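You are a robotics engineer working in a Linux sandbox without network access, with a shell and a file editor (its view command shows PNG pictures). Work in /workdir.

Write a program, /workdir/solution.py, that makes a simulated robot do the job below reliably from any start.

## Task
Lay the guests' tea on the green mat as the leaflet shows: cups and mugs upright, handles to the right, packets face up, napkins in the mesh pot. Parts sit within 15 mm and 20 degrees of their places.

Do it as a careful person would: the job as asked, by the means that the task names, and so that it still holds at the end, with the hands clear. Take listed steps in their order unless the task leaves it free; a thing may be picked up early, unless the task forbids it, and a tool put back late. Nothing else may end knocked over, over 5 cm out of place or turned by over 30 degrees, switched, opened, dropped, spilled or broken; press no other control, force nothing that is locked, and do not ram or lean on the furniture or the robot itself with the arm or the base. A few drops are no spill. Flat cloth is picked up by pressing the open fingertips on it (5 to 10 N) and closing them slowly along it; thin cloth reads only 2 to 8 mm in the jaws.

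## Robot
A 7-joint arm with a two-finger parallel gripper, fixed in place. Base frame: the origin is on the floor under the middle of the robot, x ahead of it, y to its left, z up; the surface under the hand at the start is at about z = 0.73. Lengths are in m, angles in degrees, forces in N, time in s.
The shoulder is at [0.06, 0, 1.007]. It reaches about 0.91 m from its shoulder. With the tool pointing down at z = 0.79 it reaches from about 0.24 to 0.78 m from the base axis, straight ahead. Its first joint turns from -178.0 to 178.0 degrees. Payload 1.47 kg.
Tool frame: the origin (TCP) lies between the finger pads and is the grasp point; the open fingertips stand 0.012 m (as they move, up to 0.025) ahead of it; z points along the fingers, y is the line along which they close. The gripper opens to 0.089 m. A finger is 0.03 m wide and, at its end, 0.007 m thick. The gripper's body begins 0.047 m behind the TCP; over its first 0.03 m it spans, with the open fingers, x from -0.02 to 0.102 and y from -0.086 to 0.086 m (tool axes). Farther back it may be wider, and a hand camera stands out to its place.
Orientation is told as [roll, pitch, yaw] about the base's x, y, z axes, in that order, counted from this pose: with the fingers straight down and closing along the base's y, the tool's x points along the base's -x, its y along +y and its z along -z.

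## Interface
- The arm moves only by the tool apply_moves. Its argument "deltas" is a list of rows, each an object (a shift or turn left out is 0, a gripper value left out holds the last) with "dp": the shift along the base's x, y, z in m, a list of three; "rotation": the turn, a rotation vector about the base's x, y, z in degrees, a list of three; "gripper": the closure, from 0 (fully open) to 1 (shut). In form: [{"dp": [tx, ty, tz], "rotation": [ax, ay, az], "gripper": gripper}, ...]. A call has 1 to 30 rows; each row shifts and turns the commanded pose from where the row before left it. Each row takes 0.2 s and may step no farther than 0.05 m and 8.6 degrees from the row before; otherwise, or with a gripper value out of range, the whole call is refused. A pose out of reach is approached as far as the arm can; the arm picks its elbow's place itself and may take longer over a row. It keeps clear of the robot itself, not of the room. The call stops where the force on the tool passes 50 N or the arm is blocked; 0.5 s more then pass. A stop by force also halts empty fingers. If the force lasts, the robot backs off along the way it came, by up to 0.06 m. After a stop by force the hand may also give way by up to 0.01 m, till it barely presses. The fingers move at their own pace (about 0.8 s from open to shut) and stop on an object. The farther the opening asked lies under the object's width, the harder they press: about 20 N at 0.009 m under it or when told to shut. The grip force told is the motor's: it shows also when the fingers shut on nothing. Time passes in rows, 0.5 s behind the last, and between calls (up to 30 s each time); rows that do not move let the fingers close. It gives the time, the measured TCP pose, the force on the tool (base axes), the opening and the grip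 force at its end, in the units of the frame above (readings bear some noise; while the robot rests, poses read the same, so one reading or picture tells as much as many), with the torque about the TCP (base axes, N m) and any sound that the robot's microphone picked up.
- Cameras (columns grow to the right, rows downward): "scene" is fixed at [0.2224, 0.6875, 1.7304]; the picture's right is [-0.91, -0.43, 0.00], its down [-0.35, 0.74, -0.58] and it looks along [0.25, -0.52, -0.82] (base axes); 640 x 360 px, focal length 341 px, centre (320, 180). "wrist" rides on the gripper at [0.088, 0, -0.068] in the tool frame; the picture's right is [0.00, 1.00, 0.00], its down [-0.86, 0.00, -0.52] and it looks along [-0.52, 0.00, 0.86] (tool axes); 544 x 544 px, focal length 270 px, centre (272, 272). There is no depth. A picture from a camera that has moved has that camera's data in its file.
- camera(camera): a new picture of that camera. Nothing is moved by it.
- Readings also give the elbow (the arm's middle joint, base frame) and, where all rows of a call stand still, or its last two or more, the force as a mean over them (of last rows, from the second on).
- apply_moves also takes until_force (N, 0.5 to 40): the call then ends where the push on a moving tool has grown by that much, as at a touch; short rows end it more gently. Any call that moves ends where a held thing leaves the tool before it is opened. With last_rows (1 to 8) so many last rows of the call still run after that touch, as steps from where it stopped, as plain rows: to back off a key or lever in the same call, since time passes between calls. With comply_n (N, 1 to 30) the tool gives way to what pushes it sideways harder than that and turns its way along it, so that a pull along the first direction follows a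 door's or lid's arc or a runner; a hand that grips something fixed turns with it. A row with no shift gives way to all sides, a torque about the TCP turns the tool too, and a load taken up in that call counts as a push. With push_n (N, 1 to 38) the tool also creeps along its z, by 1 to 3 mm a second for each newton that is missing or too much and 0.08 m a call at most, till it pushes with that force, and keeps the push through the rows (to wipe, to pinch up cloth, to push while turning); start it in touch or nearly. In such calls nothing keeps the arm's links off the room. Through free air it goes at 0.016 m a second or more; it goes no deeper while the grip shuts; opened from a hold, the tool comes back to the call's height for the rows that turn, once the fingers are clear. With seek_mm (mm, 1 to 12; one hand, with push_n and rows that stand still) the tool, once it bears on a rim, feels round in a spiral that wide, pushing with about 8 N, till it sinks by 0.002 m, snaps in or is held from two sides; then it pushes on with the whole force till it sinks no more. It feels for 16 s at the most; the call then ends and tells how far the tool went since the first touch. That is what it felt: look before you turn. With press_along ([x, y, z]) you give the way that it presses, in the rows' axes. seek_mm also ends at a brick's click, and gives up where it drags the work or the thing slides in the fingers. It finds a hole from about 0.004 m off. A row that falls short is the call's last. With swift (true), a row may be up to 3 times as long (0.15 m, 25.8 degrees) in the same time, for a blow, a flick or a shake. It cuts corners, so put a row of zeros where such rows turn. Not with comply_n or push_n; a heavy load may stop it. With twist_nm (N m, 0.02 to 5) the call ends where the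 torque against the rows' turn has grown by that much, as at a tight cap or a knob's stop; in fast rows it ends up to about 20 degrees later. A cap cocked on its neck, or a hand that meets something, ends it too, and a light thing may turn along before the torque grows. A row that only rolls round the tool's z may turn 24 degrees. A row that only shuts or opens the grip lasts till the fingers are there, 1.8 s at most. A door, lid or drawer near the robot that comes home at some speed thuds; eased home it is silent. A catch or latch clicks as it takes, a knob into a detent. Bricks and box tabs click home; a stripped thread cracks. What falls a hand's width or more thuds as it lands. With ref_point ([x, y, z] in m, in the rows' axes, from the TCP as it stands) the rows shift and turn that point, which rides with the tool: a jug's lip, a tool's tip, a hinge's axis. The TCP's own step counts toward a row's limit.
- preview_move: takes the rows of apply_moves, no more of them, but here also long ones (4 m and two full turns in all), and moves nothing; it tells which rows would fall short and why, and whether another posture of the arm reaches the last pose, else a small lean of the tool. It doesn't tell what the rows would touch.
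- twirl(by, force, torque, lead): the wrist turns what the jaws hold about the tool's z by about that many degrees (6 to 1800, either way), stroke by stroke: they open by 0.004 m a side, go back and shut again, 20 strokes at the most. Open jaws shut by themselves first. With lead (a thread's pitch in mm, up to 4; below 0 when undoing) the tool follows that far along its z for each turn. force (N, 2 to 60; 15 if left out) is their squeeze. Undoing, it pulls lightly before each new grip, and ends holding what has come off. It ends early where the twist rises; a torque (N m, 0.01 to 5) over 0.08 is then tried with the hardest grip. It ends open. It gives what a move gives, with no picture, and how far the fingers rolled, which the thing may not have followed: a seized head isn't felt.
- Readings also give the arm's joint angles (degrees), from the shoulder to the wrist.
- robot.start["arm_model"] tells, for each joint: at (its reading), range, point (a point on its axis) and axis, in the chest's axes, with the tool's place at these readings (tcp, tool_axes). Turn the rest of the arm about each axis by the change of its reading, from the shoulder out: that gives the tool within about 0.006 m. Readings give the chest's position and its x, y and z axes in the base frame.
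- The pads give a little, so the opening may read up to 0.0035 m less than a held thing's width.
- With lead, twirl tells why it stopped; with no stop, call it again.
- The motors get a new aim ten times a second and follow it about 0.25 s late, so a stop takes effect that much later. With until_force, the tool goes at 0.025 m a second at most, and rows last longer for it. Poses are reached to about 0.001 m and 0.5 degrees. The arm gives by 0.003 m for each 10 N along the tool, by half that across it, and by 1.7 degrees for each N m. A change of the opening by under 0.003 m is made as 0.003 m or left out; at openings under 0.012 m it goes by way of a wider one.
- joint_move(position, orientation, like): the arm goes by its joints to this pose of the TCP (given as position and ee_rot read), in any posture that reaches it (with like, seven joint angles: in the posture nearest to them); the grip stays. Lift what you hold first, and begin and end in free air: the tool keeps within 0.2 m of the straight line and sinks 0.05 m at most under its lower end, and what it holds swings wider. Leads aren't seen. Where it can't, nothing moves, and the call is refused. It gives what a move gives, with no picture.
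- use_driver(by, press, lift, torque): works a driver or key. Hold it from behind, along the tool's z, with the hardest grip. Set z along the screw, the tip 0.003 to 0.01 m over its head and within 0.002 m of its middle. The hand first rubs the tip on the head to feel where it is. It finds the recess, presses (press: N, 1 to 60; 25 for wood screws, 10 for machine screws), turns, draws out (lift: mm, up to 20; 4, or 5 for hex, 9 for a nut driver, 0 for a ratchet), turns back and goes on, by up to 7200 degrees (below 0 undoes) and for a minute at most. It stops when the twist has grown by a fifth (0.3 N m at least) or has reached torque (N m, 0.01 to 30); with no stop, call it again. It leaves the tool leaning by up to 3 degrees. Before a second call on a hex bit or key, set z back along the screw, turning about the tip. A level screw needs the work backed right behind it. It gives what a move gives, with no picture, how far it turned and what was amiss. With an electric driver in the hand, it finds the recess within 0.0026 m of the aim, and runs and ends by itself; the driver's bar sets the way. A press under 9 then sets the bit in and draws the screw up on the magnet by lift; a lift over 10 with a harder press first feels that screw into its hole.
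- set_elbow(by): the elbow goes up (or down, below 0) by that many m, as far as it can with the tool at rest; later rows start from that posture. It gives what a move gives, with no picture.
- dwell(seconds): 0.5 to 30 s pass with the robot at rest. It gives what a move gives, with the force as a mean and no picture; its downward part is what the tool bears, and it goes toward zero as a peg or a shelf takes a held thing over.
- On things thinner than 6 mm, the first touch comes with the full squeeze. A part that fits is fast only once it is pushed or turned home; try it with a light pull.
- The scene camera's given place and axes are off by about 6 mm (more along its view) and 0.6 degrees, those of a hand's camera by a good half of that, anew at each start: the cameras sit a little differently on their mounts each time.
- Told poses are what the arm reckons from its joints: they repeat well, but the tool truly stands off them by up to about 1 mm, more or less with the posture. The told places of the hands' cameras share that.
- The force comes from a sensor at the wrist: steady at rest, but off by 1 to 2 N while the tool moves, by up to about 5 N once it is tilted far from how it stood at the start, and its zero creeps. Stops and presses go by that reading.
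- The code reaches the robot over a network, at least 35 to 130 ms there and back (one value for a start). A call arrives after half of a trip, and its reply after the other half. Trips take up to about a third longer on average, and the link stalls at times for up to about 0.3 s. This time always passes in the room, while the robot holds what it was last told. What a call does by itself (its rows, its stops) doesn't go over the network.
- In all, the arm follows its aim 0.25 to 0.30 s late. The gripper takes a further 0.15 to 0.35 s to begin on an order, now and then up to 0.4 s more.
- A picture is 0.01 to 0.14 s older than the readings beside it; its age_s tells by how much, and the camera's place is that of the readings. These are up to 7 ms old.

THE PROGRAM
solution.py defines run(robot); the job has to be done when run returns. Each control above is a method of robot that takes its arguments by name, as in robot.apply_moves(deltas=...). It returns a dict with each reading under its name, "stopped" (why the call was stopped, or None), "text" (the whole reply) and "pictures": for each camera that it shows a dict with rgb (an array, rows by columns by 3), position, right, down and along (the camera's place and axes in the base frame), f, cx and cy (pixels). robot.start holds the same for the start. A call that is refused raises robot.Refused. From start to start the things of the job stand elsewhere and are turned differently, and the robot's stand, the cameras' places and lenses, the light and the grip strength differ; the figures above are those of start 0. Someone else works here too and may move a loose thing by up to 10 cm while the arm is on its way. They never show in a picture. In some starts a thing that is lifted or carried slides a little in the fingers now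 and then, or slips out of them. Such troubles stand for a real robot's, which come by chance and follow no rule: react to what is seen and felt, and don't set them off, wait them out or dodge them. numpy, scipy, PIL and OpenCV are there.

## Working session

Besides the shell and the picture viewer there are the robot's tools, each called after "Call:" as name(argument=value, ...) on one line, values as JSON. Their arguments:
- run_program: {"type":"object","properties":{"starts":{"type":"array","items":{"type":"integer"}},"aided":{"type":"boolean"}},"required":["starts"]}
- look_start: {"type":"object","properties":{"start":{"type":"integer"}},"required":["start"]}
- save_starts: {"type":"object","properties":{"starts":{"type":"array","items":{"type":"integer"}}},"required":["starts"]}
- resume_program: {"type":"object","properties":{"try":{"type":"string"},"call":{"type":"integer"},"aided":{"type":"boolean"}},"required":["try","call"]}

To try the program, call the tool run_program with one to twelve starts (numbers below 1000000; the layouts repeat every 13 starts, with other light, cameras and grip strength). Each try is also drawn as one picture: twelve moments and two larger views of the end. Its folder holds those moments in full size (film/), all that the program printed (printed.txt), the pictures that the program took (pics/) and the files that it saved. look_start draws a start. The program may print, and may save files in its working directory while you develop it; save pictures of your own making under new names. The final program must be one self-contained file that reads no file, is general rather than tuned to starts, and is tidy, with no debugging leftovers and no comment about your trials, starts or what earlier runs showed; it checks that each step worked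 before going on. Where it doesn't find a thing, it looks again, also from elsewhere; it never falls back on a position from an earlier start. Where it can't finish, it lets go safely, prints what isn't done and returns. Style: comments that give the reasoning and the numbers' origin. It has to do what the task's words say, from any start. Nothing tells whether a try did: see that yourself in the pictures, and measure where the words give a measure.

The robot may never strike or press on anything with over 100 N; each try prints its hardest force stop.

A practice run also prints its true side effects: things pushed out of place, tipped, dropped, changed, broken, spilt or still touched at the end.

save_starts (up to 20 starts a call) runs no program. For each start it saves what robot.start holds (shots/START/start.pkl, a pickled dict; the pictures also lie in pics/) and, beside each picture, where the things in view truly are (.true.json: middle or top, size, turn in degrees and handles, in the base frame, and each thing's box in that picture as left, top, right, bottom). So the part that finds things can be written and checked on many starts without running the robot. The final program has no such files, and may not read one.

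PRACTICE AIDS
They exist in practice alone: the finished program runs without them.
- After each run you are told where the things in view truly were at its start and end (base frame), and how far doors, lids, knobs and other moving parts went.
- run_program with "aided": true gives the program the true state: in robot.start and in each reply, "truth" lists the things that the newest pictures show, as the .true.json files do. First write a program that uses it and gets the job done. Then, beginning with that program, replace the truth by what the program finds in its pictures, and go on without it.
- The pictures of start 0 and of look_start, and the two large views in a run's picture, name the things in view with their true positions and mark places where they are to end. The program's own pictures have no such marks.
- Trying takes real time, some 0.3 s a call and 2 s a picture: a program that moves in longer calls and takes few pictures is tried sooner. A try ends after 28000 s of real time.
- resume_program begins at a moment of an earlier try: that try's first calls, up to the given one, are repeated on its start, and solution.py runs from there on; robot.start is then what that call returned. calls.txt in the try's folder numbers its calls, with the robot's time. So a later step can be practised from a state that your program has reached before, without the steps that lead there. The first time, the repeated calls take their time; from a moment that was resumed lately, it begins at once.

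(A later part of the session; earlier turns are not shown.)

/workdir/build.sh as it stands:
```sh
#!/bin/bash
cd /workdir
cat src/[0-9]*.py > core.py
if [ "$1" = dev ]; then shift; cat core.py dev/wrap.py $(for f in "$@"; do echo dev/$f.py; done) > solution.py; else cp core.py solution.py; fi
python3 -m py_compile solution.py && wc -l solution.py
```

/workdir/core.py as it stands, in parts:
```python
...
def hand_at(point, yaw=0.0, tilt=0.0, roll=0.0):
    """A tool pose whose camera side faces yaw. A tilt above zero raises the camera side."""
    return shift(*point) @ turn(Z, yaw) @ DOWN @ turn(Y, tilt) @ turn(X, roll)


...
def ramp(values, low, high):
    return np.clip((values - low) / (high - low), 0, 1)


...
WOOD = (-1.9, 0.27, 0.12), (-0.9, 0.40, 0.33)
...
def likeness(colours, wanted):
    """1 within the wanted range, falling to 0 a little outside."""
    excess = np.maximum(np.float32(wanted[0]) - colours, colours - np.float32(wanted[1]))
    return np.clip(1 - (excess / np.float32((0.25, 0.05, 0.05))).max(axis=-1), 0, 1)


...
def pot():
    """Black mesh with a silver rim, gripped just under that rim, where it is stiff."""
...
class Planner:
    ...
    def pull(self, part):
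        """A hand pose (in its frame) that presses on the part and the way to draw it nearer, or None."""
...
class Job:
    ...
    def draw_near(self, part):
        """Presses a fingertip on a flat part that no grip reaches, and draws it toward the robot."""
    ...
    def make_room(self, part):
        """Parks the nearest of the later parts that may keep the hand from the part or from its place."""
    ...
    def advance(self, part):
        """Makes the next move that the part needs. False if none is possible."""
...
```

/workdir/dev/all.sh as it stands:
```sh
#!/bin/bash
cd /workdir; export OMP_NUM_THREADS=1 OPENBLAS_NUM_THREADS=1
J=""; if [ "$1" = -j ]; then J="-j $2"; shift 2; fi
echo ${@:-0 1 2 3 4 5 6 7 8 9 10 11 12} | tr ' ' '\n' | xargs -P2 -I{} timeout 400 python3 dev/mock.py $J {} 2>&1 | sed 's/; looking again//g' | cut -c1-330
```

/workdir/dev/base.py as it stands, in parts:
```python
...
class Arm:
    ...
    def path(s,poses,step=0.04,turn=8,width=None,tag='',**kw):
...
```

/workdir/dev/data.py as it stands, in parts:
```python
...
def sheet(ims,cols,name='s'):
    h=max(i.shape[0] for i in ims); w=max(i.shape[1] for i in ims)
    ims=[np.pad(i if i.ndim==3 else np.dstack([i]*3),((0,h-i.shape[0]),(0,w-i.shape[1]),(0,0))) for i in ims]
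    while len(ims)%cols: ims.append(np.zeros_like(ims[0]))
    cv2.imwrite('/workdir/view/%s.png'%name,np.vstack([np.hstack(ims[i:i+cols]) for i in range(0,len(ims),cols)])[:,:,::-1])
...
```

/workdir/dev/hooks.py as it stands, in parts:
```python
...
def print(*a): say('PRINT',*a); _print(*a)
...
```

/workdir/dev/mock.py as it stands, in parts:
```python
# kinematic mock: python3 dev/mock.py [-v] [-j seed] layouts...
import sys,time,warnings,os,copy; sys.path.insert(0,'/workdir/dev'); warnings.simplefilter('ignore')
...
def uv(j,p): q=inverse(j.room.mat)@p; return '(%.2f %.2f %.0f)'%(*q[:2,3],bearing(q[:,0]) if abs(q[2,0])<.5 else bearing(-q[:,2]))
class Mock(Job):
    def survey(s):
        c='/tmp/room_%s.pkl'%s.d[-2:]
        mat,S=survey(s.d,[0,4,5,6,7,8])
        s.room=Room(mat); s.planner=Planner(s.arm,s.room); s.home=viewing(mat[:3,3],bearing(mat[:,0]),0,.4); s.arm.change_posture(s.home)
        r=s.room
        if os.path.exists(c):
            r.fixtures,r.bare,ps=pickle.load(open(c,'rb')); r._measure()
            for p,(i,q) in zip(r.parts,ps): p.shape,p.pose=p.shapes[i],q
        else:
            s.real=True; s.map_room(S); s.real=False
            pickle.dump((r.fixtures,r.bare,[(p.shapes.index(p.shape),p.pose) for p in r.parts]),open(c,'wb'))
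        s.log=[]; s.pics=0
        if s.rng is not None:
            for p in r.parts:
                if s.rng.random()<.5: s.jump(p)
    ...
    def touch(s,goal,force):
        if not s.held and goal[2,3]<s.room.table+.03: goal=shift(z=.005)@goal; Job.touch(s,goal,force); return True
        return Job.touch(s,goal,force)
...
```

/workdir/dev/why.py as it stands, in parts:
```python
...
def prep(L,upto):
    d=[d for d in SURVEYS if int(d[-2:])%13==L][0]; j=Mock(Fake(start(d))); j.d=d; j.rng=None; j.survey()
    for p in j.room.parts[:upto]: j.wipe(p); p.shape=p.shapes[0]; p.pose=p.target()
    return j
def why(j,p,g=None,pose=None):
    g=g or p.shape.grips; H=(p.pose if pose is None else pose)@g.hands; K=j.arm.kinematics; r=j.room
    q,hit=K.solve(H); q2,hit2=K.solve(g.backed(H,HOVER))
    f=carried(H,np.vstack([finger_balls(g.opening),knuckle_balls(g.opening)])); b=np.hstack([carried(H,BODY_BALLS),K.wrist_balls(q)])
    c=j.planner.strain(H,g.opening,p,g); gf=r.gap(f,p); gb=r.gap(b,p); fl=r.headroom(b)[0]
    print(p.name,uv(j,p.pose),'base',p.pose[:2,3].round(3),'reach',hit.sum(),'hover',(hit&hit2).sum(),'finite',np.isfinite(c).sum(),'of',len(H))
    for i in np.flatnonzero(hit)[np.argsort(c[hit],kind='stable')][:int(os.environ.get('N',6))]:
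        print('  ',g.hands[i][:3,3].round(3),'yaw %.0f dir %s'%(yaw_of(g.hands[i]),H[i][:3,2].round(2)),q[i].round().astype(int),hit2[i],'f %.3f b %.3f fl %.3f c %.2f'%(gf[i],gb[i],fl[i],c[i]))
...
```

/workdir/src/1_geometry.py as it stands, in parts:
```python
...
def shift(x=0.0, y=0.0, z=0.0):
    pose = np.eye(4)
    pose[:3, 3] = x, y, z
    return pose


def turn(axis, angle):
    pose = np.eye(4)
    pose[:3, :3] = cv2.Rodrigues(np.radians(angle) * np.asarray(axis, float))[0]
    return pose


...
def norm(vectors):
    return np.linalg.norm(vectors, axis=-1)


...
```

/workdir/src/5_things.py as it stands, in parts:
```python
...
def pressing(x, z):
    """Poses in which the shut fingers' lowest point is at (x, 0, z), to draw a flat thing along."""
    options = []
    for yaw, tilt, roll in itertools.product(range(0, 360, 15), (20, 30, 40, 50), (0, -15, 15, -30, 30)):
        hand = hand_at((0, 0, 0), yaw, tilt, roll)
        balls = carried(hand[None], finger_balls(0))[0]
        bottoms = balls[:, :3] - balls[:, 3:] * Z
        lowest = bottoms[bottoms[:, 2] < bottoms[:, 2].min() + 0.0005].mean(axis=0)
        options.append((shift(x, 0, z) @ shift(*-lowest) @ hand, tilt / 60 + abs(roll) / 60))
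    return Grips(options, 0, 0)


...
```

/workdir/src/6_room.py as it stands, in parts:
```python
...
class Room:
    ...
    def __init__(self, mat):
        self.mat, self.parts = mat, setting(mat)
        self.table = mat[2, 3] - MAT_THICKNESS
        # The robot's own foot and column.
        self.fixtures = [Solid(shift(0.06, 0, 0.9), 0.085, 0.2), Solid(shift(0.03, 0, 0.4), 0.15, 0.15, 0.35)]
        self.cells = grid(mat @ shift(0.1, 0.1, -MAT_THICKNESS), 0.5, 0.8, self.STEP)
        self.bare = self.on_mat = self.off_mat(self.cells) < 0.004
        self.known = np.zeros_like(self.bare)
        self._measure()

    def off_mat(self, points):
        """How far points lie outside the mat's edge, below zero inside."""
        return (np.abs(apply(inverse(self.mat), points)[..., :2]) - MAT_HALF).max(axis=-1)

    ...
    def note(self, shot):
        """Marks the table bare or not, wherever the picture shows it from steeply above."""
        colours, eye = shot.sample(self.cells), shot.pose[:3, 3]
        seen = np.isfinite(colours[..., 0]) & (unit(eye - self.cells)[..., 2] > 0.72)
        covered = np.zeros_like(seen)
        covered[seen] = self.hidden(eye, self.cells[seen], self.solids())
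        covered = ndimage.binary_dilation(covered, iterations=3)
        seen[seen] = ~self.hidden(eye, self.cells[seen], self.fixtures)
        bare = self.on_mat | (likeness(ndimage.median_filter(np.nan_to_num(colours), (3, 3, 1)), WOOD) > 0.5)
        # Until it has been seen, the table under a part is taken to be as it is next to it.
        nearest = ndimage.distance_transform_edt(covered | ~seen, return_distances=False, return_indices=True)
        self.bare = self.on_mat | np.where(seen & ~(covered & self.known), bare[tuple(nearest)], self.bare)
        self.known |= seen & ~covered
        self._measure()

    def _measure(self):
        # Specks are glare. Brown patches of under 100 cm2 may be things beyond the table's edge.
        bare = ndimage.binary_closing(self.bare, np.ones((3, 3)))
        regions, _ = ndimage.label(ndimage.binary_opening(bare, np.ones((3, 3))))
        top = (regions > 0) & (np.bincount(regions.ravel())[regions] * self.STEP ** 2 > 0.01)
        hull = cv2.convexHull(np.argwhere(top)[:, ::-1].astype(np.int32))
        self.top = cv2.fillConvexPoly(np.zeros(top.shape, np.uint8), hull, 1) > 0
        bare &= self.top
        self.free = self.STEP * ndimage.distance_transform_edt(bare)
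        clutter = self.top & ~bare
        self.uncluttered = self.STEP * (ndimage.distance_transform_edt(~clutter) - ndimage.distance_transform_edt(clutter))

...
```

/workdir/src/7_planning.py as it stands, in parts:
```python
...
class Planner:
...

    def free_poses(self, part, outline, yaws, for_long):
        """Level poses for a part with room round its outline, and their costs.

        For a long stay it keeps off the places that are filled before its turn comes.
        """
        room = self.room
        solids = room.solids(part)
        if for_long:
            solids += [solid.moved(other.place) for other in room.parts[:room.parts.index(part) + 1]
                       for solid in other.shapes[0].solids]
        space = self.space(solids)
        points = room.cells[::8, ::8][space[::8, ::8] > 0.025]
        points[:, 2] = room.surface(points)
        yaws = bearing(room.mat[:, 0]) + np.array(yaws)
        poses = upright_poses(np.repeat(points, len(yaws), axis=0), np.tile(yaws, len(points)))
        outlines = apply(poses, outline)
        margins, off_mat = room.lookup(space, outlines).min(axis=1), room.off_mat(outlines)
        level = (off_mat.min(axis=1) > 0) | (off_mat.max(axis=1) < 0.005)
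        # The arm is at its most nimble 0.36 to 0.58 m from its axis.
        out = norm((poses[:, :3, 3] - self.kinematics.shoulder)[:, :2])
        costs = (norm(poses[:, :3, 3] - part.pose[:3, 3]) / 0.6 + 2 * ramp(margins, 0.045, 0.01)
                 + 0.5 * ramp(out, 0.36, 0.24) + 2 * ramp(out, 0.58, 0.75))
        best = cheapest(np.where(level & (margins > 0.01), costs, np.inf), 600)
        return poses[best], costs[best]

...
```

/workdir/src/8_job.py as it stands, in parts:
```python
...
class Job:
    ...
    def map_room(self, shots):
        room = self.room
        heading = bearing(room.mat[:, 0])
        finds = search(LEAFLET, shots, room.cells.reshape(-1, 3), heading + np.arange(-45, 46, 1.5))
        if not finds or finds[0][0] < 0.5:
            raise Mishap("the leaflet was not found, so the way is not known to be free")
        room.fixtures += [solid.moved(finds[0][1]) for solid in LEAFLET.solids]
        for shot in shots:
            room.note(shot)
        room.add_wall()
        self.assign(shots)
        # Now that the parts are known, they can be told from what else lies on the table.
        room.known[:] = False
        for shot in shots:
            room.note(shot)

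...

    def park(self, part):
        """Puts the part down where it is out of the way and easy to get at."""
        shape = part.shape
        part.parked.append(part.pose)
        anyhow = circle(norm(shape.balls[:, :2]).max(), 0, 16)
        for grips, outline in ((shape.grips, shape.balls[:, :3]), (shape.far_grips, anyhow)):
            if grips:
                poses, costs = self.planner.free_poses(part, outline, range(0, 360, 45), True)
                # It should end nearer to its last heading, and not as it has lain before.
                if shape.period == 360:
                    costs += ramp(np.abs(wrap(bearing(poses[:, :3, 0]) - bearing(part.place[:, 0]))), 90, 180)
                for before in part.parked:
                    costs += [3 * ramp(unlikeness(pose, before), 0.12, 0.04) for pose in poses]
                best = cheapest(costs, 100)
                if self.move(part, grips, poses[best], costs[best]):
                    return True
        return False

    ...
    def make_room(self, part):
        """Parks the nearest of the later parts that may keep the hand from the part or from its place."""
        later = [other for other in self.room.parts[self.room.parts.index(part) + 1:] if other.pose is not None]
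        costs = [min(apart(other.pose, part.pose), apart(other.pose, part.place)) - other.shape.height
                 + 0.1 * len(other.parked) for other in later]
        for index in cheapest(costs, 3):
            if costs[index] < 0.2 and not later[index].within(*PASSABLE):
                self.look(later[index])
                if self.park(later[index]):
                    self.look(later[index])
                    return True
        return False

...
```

```bash
cd /workdir && python3 - <<'E'
p='dev/mock.py'; s=open(p).read()
s=s.replace("if not s.held and goal[2,3]<s.room.table+.03: goal=shift(z=.005)@goal","if not s.held and force<=2.5: goal=shift(z=.005 if force==2 else .008)@goal"); open(p,'w').write(s)
p='src/7_planning.py'; s=open(p).read()
s=s.replace('''    def free_poses(self, part, outline, yaws, for_long):
        """Level poses for a part with room round its outline, and their costs.
''','''    def free_poses(self, part, outline, yaws, for_long, shun=()):
        """Level poses for a part with room round its outline and far from shun, and their costs.
''')
s=s.replace("+ 2 * ramp(out, 0.58, 0.75))\n","+ 2 * ramp(out, 0.58, 0.75)\n                 + sum(4 * ramp(norm((poses - pose)[:, :2, 3]), 0.35, 0.05) for pose in shun))\n")
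open(p,'w').write(s)
p='src/8_job.py'; s=open(p).read()
s=s.replace("def park(self, part):","def park(self, part, shun=()):").replace("range(0, 360, 45), True)","range(0, 360, 45), True, shun)").replace("if self.park(later[index]):","if self.park(later[index], (part.pose, part.place)):")
open(p,'w').write(s)
E
./build.sh dev hooks; cat > /tmp/d.py <<'E'
import sys; sys.path.insert(0,'/workdir/dev')
from why import *
j=prep(6,9); p=[p for p in j.room.parts if p.name=='spoon' and p.pose[0,3]>.8][0]
os.environ['N']='12'; why(j,p,p.shape.presses)
E
OMP_NUM_THREADS=1 python3 /tmp/d.py
```

```text
1649 solution.py
spoon (0.34 0.25 -125) base [0.862 0.334] reach 38 hover 38 finite 2 of 480
   [ 0.037 -0.007  0.028] yaw 157 dir [ 0.65 -0.1  -0.75] [ 28  79  -8  39 -32  32  19] True f 0.037 b 0.006 fl 0.035 c 1.79
   [ 0.041 -0.005  0.029] yaw 130 dir [ 0.66 -0.14 -0.74] [ 28  80  -8  37 -35  34  48] True f 0.027 b 0.008 fl 0.042 c 3.18
   [ 0.047 -0.     0.028] yaw 65 dir [ 0.58 -0.05 -0.81] [ 25  79  -5  37 -22  34 100] True f 0.022 b -0.006 fl 0.040 c inf
   [ 0.045 -0.004  0.028] yaw 68 dir [ 0.64 -0.18 -0.75] [ 28  82  -7  34 -34  39 107] True f 0.026 b -0.000 fl 0.035 c inf
   [0.047 0.002 0.028] yaw 80 dir [ 0.57  0.1  -0.81] [ 23  75  -4  47 -11  24  76] True f 0.022 b -0.018 fl 0.040 c inf
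   [ 0.046 -0.002  0.028] yaw 83 dir [ 0.66 -0.   -0.75] [ 27  74 -10  51 -26  20  91] True f 0.020 b -0.007 fl 0.035 c inf
   [ 0.045 -0.006  0.028] yaw 86 dir [ 0.74 -0.1  -0.66] [ 31  74 -15  52 -44  20 107] True f 0.020 b -0.001 fl 0.029 c inf
   [ 0.044 -0.009  0.027] yaw 89 dir [ 0.81 -0.18 -0.56] [ 33  75 -16  50 -62  25 121] True f 0.023 b -0.016 fl 0.022 c inf
   [0.046 0.004 0.028] yaw 95 dir [ 0.53  0.24 -0.81] [20 75  1 47  4 23 45] True f 0.027 b -0.036 fl 0.040 c inf
   [ 0.041 -0.005  0.029] yaw 95 dir [ 0.66 -0.14 -0.74] [ 28  80  -8  38 -35  34  82] True f 0.022 b 0.004 fl 0.042 c inf
   [ 0.041 -0.009  0.028] yaw 97 dir [ 0.76 -0.21 -0.62] [ 31  78 -12  44 -52  31  99] True f 0.024 b -0.007 fl 0.033 c inf
   [0.045 0.006 0.028] yaw 110 dir [ 0.45  0.37 -0.81] [17 79  5 38 17 31 18] True f 0.027 b -0.036 fl 0.040 c inf
```

```bash
cd /workdir && python3 - <<'E'
p='src/5_things.py'; s=open(p).read()
s=s.replace('''    for yaw, tilt, roll in itertools.product(range(0, 360, 15), (20, 30, 40, 50), (0, -15, 15, -30, 30)):
        hand = hand_at((0, 0, 0), yaw, tilt, roll)
''','''    for yaw, tilt, spin in itertools.product(range(0, 360, 8), (20, 32, 40, 48), (0, -35, 35, -70, 70)):
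        hand = hand_at((0, 0, 0), yaw, tilt) @ turn(Z, spin)
''').replace("tilt / 60 + abs(roll) / 60","tilt / 60 + abs(spin) / 150")
open(p,'w').write(s)
E
./build.sh dev hooks; cat > /tmp/d.py <<'E'
import sys; sys.path.insert(0,'/workdir/dev')
from why import *
j=prep(6,9); p=[p for p in j.room.parts if p.name=='spoon' and p.pose[0,3]>.8][0]
os.environ['N']='5'; why(j,p,p.shape.presses); print(j.planner.pull(p))
j.room.parts[11].pose=None; why(j,p,p.shape.presses); print(j.planner.pull(p))
E
OMP_NUM_THREADS=1 python3 /tmp/d.py;  OMP_NUM_THREADS=1 python3 dev/mock.py -v 6 | (head -1; tail -9) | cut -c1-170
```

```text
1649 solution.py
spoon (0.34 0.25 -125) base [0.862 0.334] reach 58 hover 58 finite 0 of 900
   [ 0.045 -0.007  0.028] yaw 69 dir [ 0.7  -0.26 -0.67] [ 30  83  -8  33 -45  41 116] True f 0.028 b -0.011 fl 0.028 c inf
   [ 0.051 -0.008  0.025] yaw 34 dir [ 0.7  -0.26 -0.67] [ 30  79  -9  40 -47  38 154] True f 0.021 b -0.020 fl 0.020 c inf
   [ 0.041 -0.004  0.029] yaw 112 dir [ 0.63 -0.14 -0.77] [ 27  83  -6  30 -31  39  60] True f 0.024 b 0.008 fl 0.051 c inf
   [ 0.044 -0.003  0.029] yaw 77 dir [ 0.63 -0.14 -0.77] [ 27  81  -7  35 -31  37  96] True f 0.023 b 0.002 fl 0.038 c inf
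   [ 0.051 -0.004  0.026] yaw 42 dir [ 0.63 -0.14 -0.77] [ 28  77  -7  42 -33  34 134] True f 0.021 b -0.014 fl 0.032 c inf
None
spoon (0.34 0.25 -125) base [0.862 0.334] reach 58 hover 58 finite 3 of 900
   [ 0.034 -0.013  0.025] yaw -178 dir [ 0.73 -0.16 -0.67] [ 30  79 -11  41 -44  30   7] True f 0.040 b 0.016 fl 0.020 c 1.01
   [ 0.038 -0.009  0.028] yaw 147 dir [ 0.73 -0.16 -0.67] [ 30  78 -11  43 -45  29  43] True f 0.031 b 0.015 fl 0.028 c 1.35
   [ 0.042 -0.007  0.028] yaw 112 dir [ 0.73 -0.16 -0.67] [ 30  77 -11  45 -45  29  78] True f 0.021 b 0.010 fl 0.041 c 2.66
   [ 0.045 -0.007  0.028] yaw 69 dir [ 0.7  -0.26 -0.67] [ 30  83  -8  33 -45  41 116] True f 0.028 b -0.011 fl 0.028 c inf
   [ 0.051 -0.008  0.025] yaw 34 dir [ 0.7  -0.26 -0.67] [ 30  79  -9  40 -47  38 154] True f 0.021 b -0.020 fl 0.020 c inf
(array([[-0.95699885,  0.08157151, -0.27838695,  0.03405895],
       [-0.13982333,  0.71111497,  0.68903188, -0.01342243],
       [ 0.2541705 ,  0.69832771, -0.66913061,  0.02475735],
       [ 0.        ,  0.        ,  0.        ,  1.        ]]), array([-0.12946095,  0.05329037,  0.        ]))
L6 seed None grips 23 pics 65 rows 2989 calls 495 min6 14 max3 37 t 63 {'spoon: no grip on it can be reached; looking again': 12, 'Not done: the spoon is not in its place
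   cup2 (-0.09 -0.32 -120) lean30 q[-65, 23, 22, 127, 31, 43, 51] -> (-0.10 -0.34 -120) q[-15, 38, 10, 114, -61, 78, 156]
   cup0 (-0.09 -0.32 60) lean0 q[-29, 15, -2, 134, 1, 31, -93] -> (-0.07 -0.11 -90) q[-9, 8, 6, 145, -2, 27, 88]
   cup1 (-0.11 0.38 -172) lean30 q[48, 31, 9, 115, -67, 28, -74] -> (-0.10 -0.34 -120) q[-5, 38, -2, 115, -55, 72, 153]
   cup2 (-0.09 -0.32 -120) lean30 q[-61, 23, 19, 127, 33, 44, 50] -> (-0.10 -0.34 -120) q[-13, 38, 8, 114, -60, 77, 155]
   cup0 (-0.09 -0.32 60) lean0 q[-35, 15, 3, 134, -2, 31, 89] -> (-0.07 0.14 -90) q[20, 17, 9, 133, -5, 31, -57]
   spoon0 (-0.07 0.48 -173) lean0 q[50, 70, 8, 42, -8, 68, -131] -> (-0.08 0.07 0) q[33, 11, -9, 148, 5, 21, 20]
   pot0 (0.16 0.29 -0) lean15 q[22, 57, 10, 61, 4, 52, -50] -> (-0.04 0.00 0) q[-2, 9, 9, 141, 28, 28, -92]
   napkin1 (0.24 -0.33 -79) lean15 q[-13, 70, -11, 46, 0, 54, 44] -> (-0.09 -0.29 -135) q[-16, 18, -11, 137, -26, 27, 113]
   napkin1 (-0.09 -0.29 -135) lean45 q[-47, 24, -8, 130, 62, 57, -150] -> (-0.05 0.00 180) q[-1, 43, 12, 80, 0, 102, 11]
```

```bash
cd /workdir && cat > /tmp/d.py <<'E'
import sys; sys.path.insert(0,'/workdir/dev')
from why import *
j=prep(6,9); p=[p for p in j.room.parts if p.name=='spoon' and p.pose[0,3]>.8][0]; pot=j.room.parts[11]
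print(j.room.parts.index(p))
po,c=j.planner.free_poses(pot,pot.shape.balls[:,:3],range(0,360,45),True,(p.pose,p.place)); print([(uv(j,x),round(y,1)) for x,y in zip(po[:100:8],c[:100:8])])
why(j,pot)
print(j.make_room(p),j.log); print(j.draw_near(p),j.log); print(j.advance(p),j.log)
r=j.room; im=np.dstack([r.bare*120+r.top*60+r.known*60]*3).astype(np.uint8)[::-1,::-1]; sheet([np.ascontiguousarray(im)],1)
E
OMP_NUM_THREADS=1 python3 /tmp/d.py | cut -c1-600
```

```text
9
[('(0.15 0.55 -45)', np.float64(2.4)), ('(0.13 0.55 -90)', np.float64(2.4)), ('(0.13 0.52 0)', np.float64(2.5)), ('(0.18 0.57 -135)', np.float64(2.5)), ('(0.15 0.57 -90)', np.float64(2.5)), ('(0.20 0.57 0)', np.float64(2.5)), ('(0.13 0.57 -180)', np.float64(2.5)), ('(0.18 0.59 90)', np.float64(2.5)), ('(0.15 0.59 45)', np.float64(2.5)), ('(0.20 0.59 90)', np.float64(2.5)), ('(0.13 0.59 0)', np.float64(2.5)), ('(0.22 0.59 90)', np.float64(2.5)), ('(0.10 0.52 0)', np.float64(2.5))]
pot (0.16 0.29 -0) base [0.69  0.373] reach 35 hover 31 finite 31 of 120
   [0.    0.    0.073] yaw 0 dir [ 0.26 -0.   -0.97] [ 33  55  -1  66 -10  47  39] True f 0.050 b 0.050 fl 0.114 c 0.00
   [0.    0.    0.073] yaw 15 dir [ 0.25  0.07 -0.97] [32 53 -1 69 -5 43 20] True f 0.050 b 0.050 fl 0.114 c 0.00
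   [0.    0.    0.073] yaw 30 dir [ 0.22  0.13 -0.97] [31 53  0 70  0 42  1] True f 0.050 b 0.050 fl 0.114 c 0.00
   [0.    0.    0.073] yaw 45 dir [ 0.18  0.18 -0.97] [ 29  53   1  69   5  43 -19] True f 0.050 b 0.050 fl 0.114 c 0.00
   [0.    0.    0.073] yaw 60 dir [ 0.13  0.22 -0.97] [ 28  55   1  66   9  47 -37] True f 0.050 b 0.050 fl 0.114 c 0.00
   [0.    0.    0.073] yaw 75 dir [ 0.07  0.25 -0.97] [ 27  57   1  61  12  52 -54] True f 0.050 b 0.050 fl 0.114 c 0.00
False []
False []
False []
```

View /workdir/view/s.png

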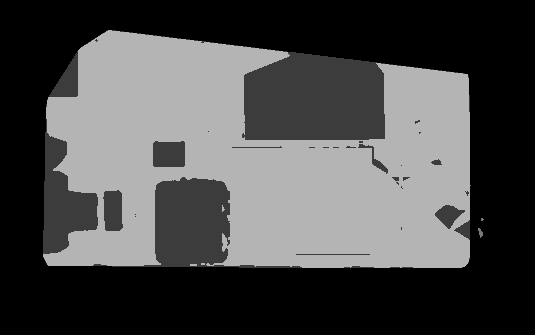

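```bash
cd /workdir && python3 - <<'E'
p='src/6_room.py'; s=open(p).read()
s=s.replace('''        nearest = ndimage.distance_transform_edt(covered | ~seen, return_distances=False, return_indices=True)
        self.bare = self.on_mat | np.where(seen & ~(covered & self.known), bare[tuple(nearest)], self.bare)
''','''        votes = ndimage.gaussian_filter(np.where(bare, 1.0, -0.7) * (seen & ~covered), 6)
        bare = np.where(covered, votes > 0, bare)
        self.bare = self.on_mat | np.where(seen & ~(covered & self.known), bare, self.bare)
''').replace("self.off_mat(self.cells) < 0.004","self.off_mat(self.cells) < 0.008")
open(p,'w').write(s)
p='src/7_planning.py'; s=open(p).read()
s=s.replace("+ 2 * ramp(out, 0.58, 0.75)\n","+ 6 * ramp(out, 0.58, 0.9)\n").replace("np.where(level & (margins > 0.01), costs, np.inf)","np.where(level & (margins > 0.01) & (out < 0.7), costs, np.inf)")
open(p,'w').write(s)
E
rm /tmp/room_*; ./build.sh dev hooks; OMP_NUM_THREADS=1 python3 /tmp/d.py | cut -c1-400 | sed -n '2p;10,20p'; cat > /tmp/m.py <<'E'
import sys; sys.path.insert(0,'/workdir/dev')
from why import *
ims=[]
for L in (0,3,6,7,9,10):
    r=prep(L,0).room; ims.append(np.ascontiguousarray(np.dstack([r.bare*160+r.top*60]*3).astype(np.uint8)[::-1,::-1]))
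sheet(ims,3)
E
OMP_NUM_THREADS=1 python3 /tmp/m.py
```

```text
1650 solution.py
[('(0.03 -0.37 -90)', np.float64(2.9)), ('(0.06 -0.34 -135)', np.float64(3.1)), ('(0.06 -0.34 -90)', np.float64(3.1)), ('(0.03 -0.34 -90)', np.float64(3.1)), ('(0.06 -0.32 90)', np.float64(3.1)), ('(0.08 -0.29 135)', np.float64(3.2)), ('(0.08 -0.32 -180)', np.float64(3.2)), ('(-0.11 -0.36 45)', np.float64(3.3)), ('(0.01 -0.34 -45)', np.float64(3.3)), ('(0.06 -0.29 -180)', np.float64(3.3)), ('(-0.0
True ['pot0 (0.16 0.29 -0) lean15 -> (0.03 -0.37 0)']Traceback (most recent call last):
  File "/tmp/d.py", line 7, in <module>
    print(j.make_room(p),j.log); print(j.draw_near(p),j.log); print(j.advance(p),j.log)
                                       ~~~~~~~~~~~^^^
  File "/workdir/dev/mock.py", line 60, in draw_near
    if r: s.log.append('DRAW %s %s -> %s %s'%(p.name,a,uv(s,p.pose),s.arm.joints.round())); core.print('draw')
                                                                                            ^^^^^^^^^^
AttributeError: module 'core' has no attribute 'print'. Did you mean: 'ring'?
```

View /workdir/view/s.png

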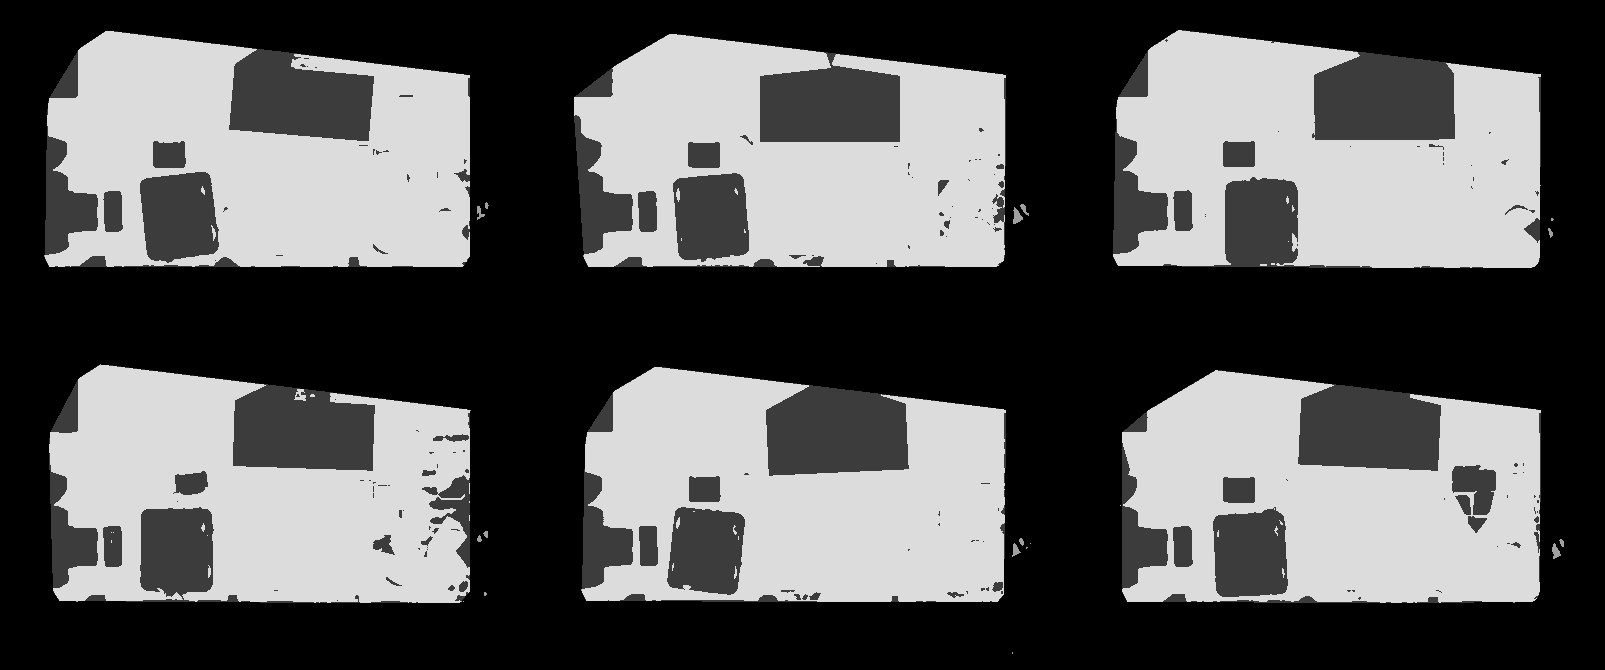

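```bash
cd /workdir && python3 - <<'E'
p='src/6_room.py'; s=open(p).read()
old=s[s.index("        bare = self.on_mat | (likeness("):s.index("        regions, _ = ndimage.label")]
new='''        wood = likeness(ndimage.median_filter(np.nan_to_num(colours), (3, 3, 1)), WOOD) > 0.5
        # Glare can hide wood in one picture, so a vote against it counts less.
        votes = np.where(self.on_mat | wood, 1.0, -0.6) * (seen & ~covered)
        # Under a part, the table is guessed to be as it is next to it.
        votes += 0.5 * ndimage.gaussian_filter(votes, 6) * (seen & covered)
        self.votes = np.clip(self.votes + votes, -1.5, 1.5)
        self._measure()

    def _measure(self):
        # Specks of under 15 mm are glare or shade. Brown patches of under 100 cm2 may lie beyond the table.
        bare = ndimage.binary_closing(self.on_mat | (self.votes > 0), np.ones((5, 5)))
'''
s=s.replace(old,new)
s=s.replace('''        self.bare = self.on_mat = self.off_mat(self.cells) < 0.008
        self.known = np.zeros_like(self.bare)
''','''        self.on_mat = self.off_mat(self.cells) < 0.008
        self.votes = np.zeros(self.on_mat.shape)
''').replace("ndimage.label(ndimage.binary_opening(bare, np.ones((3, 3))))","ndimage.label(ndimage.binary_opening(bare, np.ones((7, 7))))")
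open(p,'w').write(s)
p='src/8_job.py'; s=open(p).read()
s=s.replace("room.known[:] = False","room.votes[:] = 0"); open(p,'w').write(s)
p='dev/mock.py'; s=open(p).read()
s=s.replace("r.fixtures,r.bare,ps=","r.fixtures,r.votes,ps=").replace("(r.fixtures,r.bare,","(r.fixtures,r.votes,").replace("V='-v'","core.print=print\nV='-v'"); open(p,'w').write(s)
E
rm /tmp/room_*; ./build.sh dev hooks; sed -i 's/r.bare\*160/(r.free>0)*160/' /tmp/m.py; OMP_NUM_THREADS=1 python3 /tmp/m.py
```

```text
1650 solution.py
```

View /workdir/view/s.png

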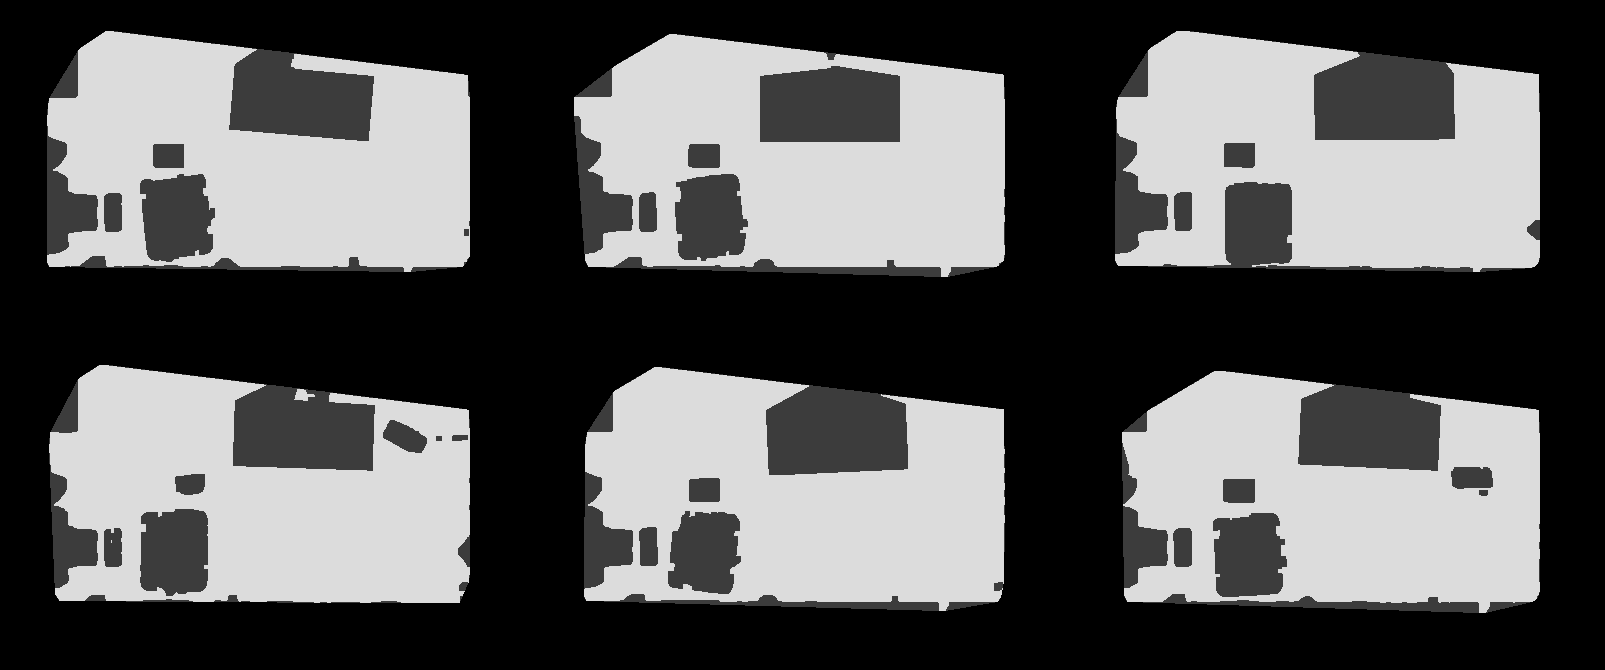

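```bash
cd /workdir && dev/all.sh
```

```text
L0 seed None grips 26 pics 59 rows 3301 calls 563 min6 17 max3 55 t 40 {} []
L1 seed None grips 26 pics 59 rows 3342 calls 560 min6 17 max3 47 t 65 {} []
L2 seed None grips 25 pics 57 rows 3330 calls 567 min6 18 max3 54 t 61 {} []
L3 seed None grips 26 pics 59 rows 3386 calls 563 min6 12 max3 43 t 42 {} []
L4 seed None grips 27 pics 62 rows 3462 calls 573 min6 19 max3 40 t 66 {} []
L5 seed None grips 26 pics 59 rows 3327 calls 565 min6 16 max3 41 t 63 {} []
L7 seed None grips 24 pics 54 rows 3168 calls 534 min6 16 max3 43 t 37 {} []
L6 seed None grips 27 pics 62 rows 3284 calls 541 min6 8 max3 70 t 43 {'draw': 1} []
L9 seed None grips 25 pics 57 rows 3220 calls 547 min6 18 max3 53 t 37 {} []
L8 seed None grips 25 pics 56 rows 3077 calls 515 min6 18 max3 43 t 54 {} []
L10 seed None grips 26 pics 59 rows 3486 calls 581 min6 20 max3 43 t 39 {} []
L11 seed None grips 23 pics 52 rows 3091 calls 518 min6 23 max3 45 t 53 {} []
L12 seed None grips 24 pics 55 rows 3186 calls 528 min6 17 max3 47 t 52 {} []
```

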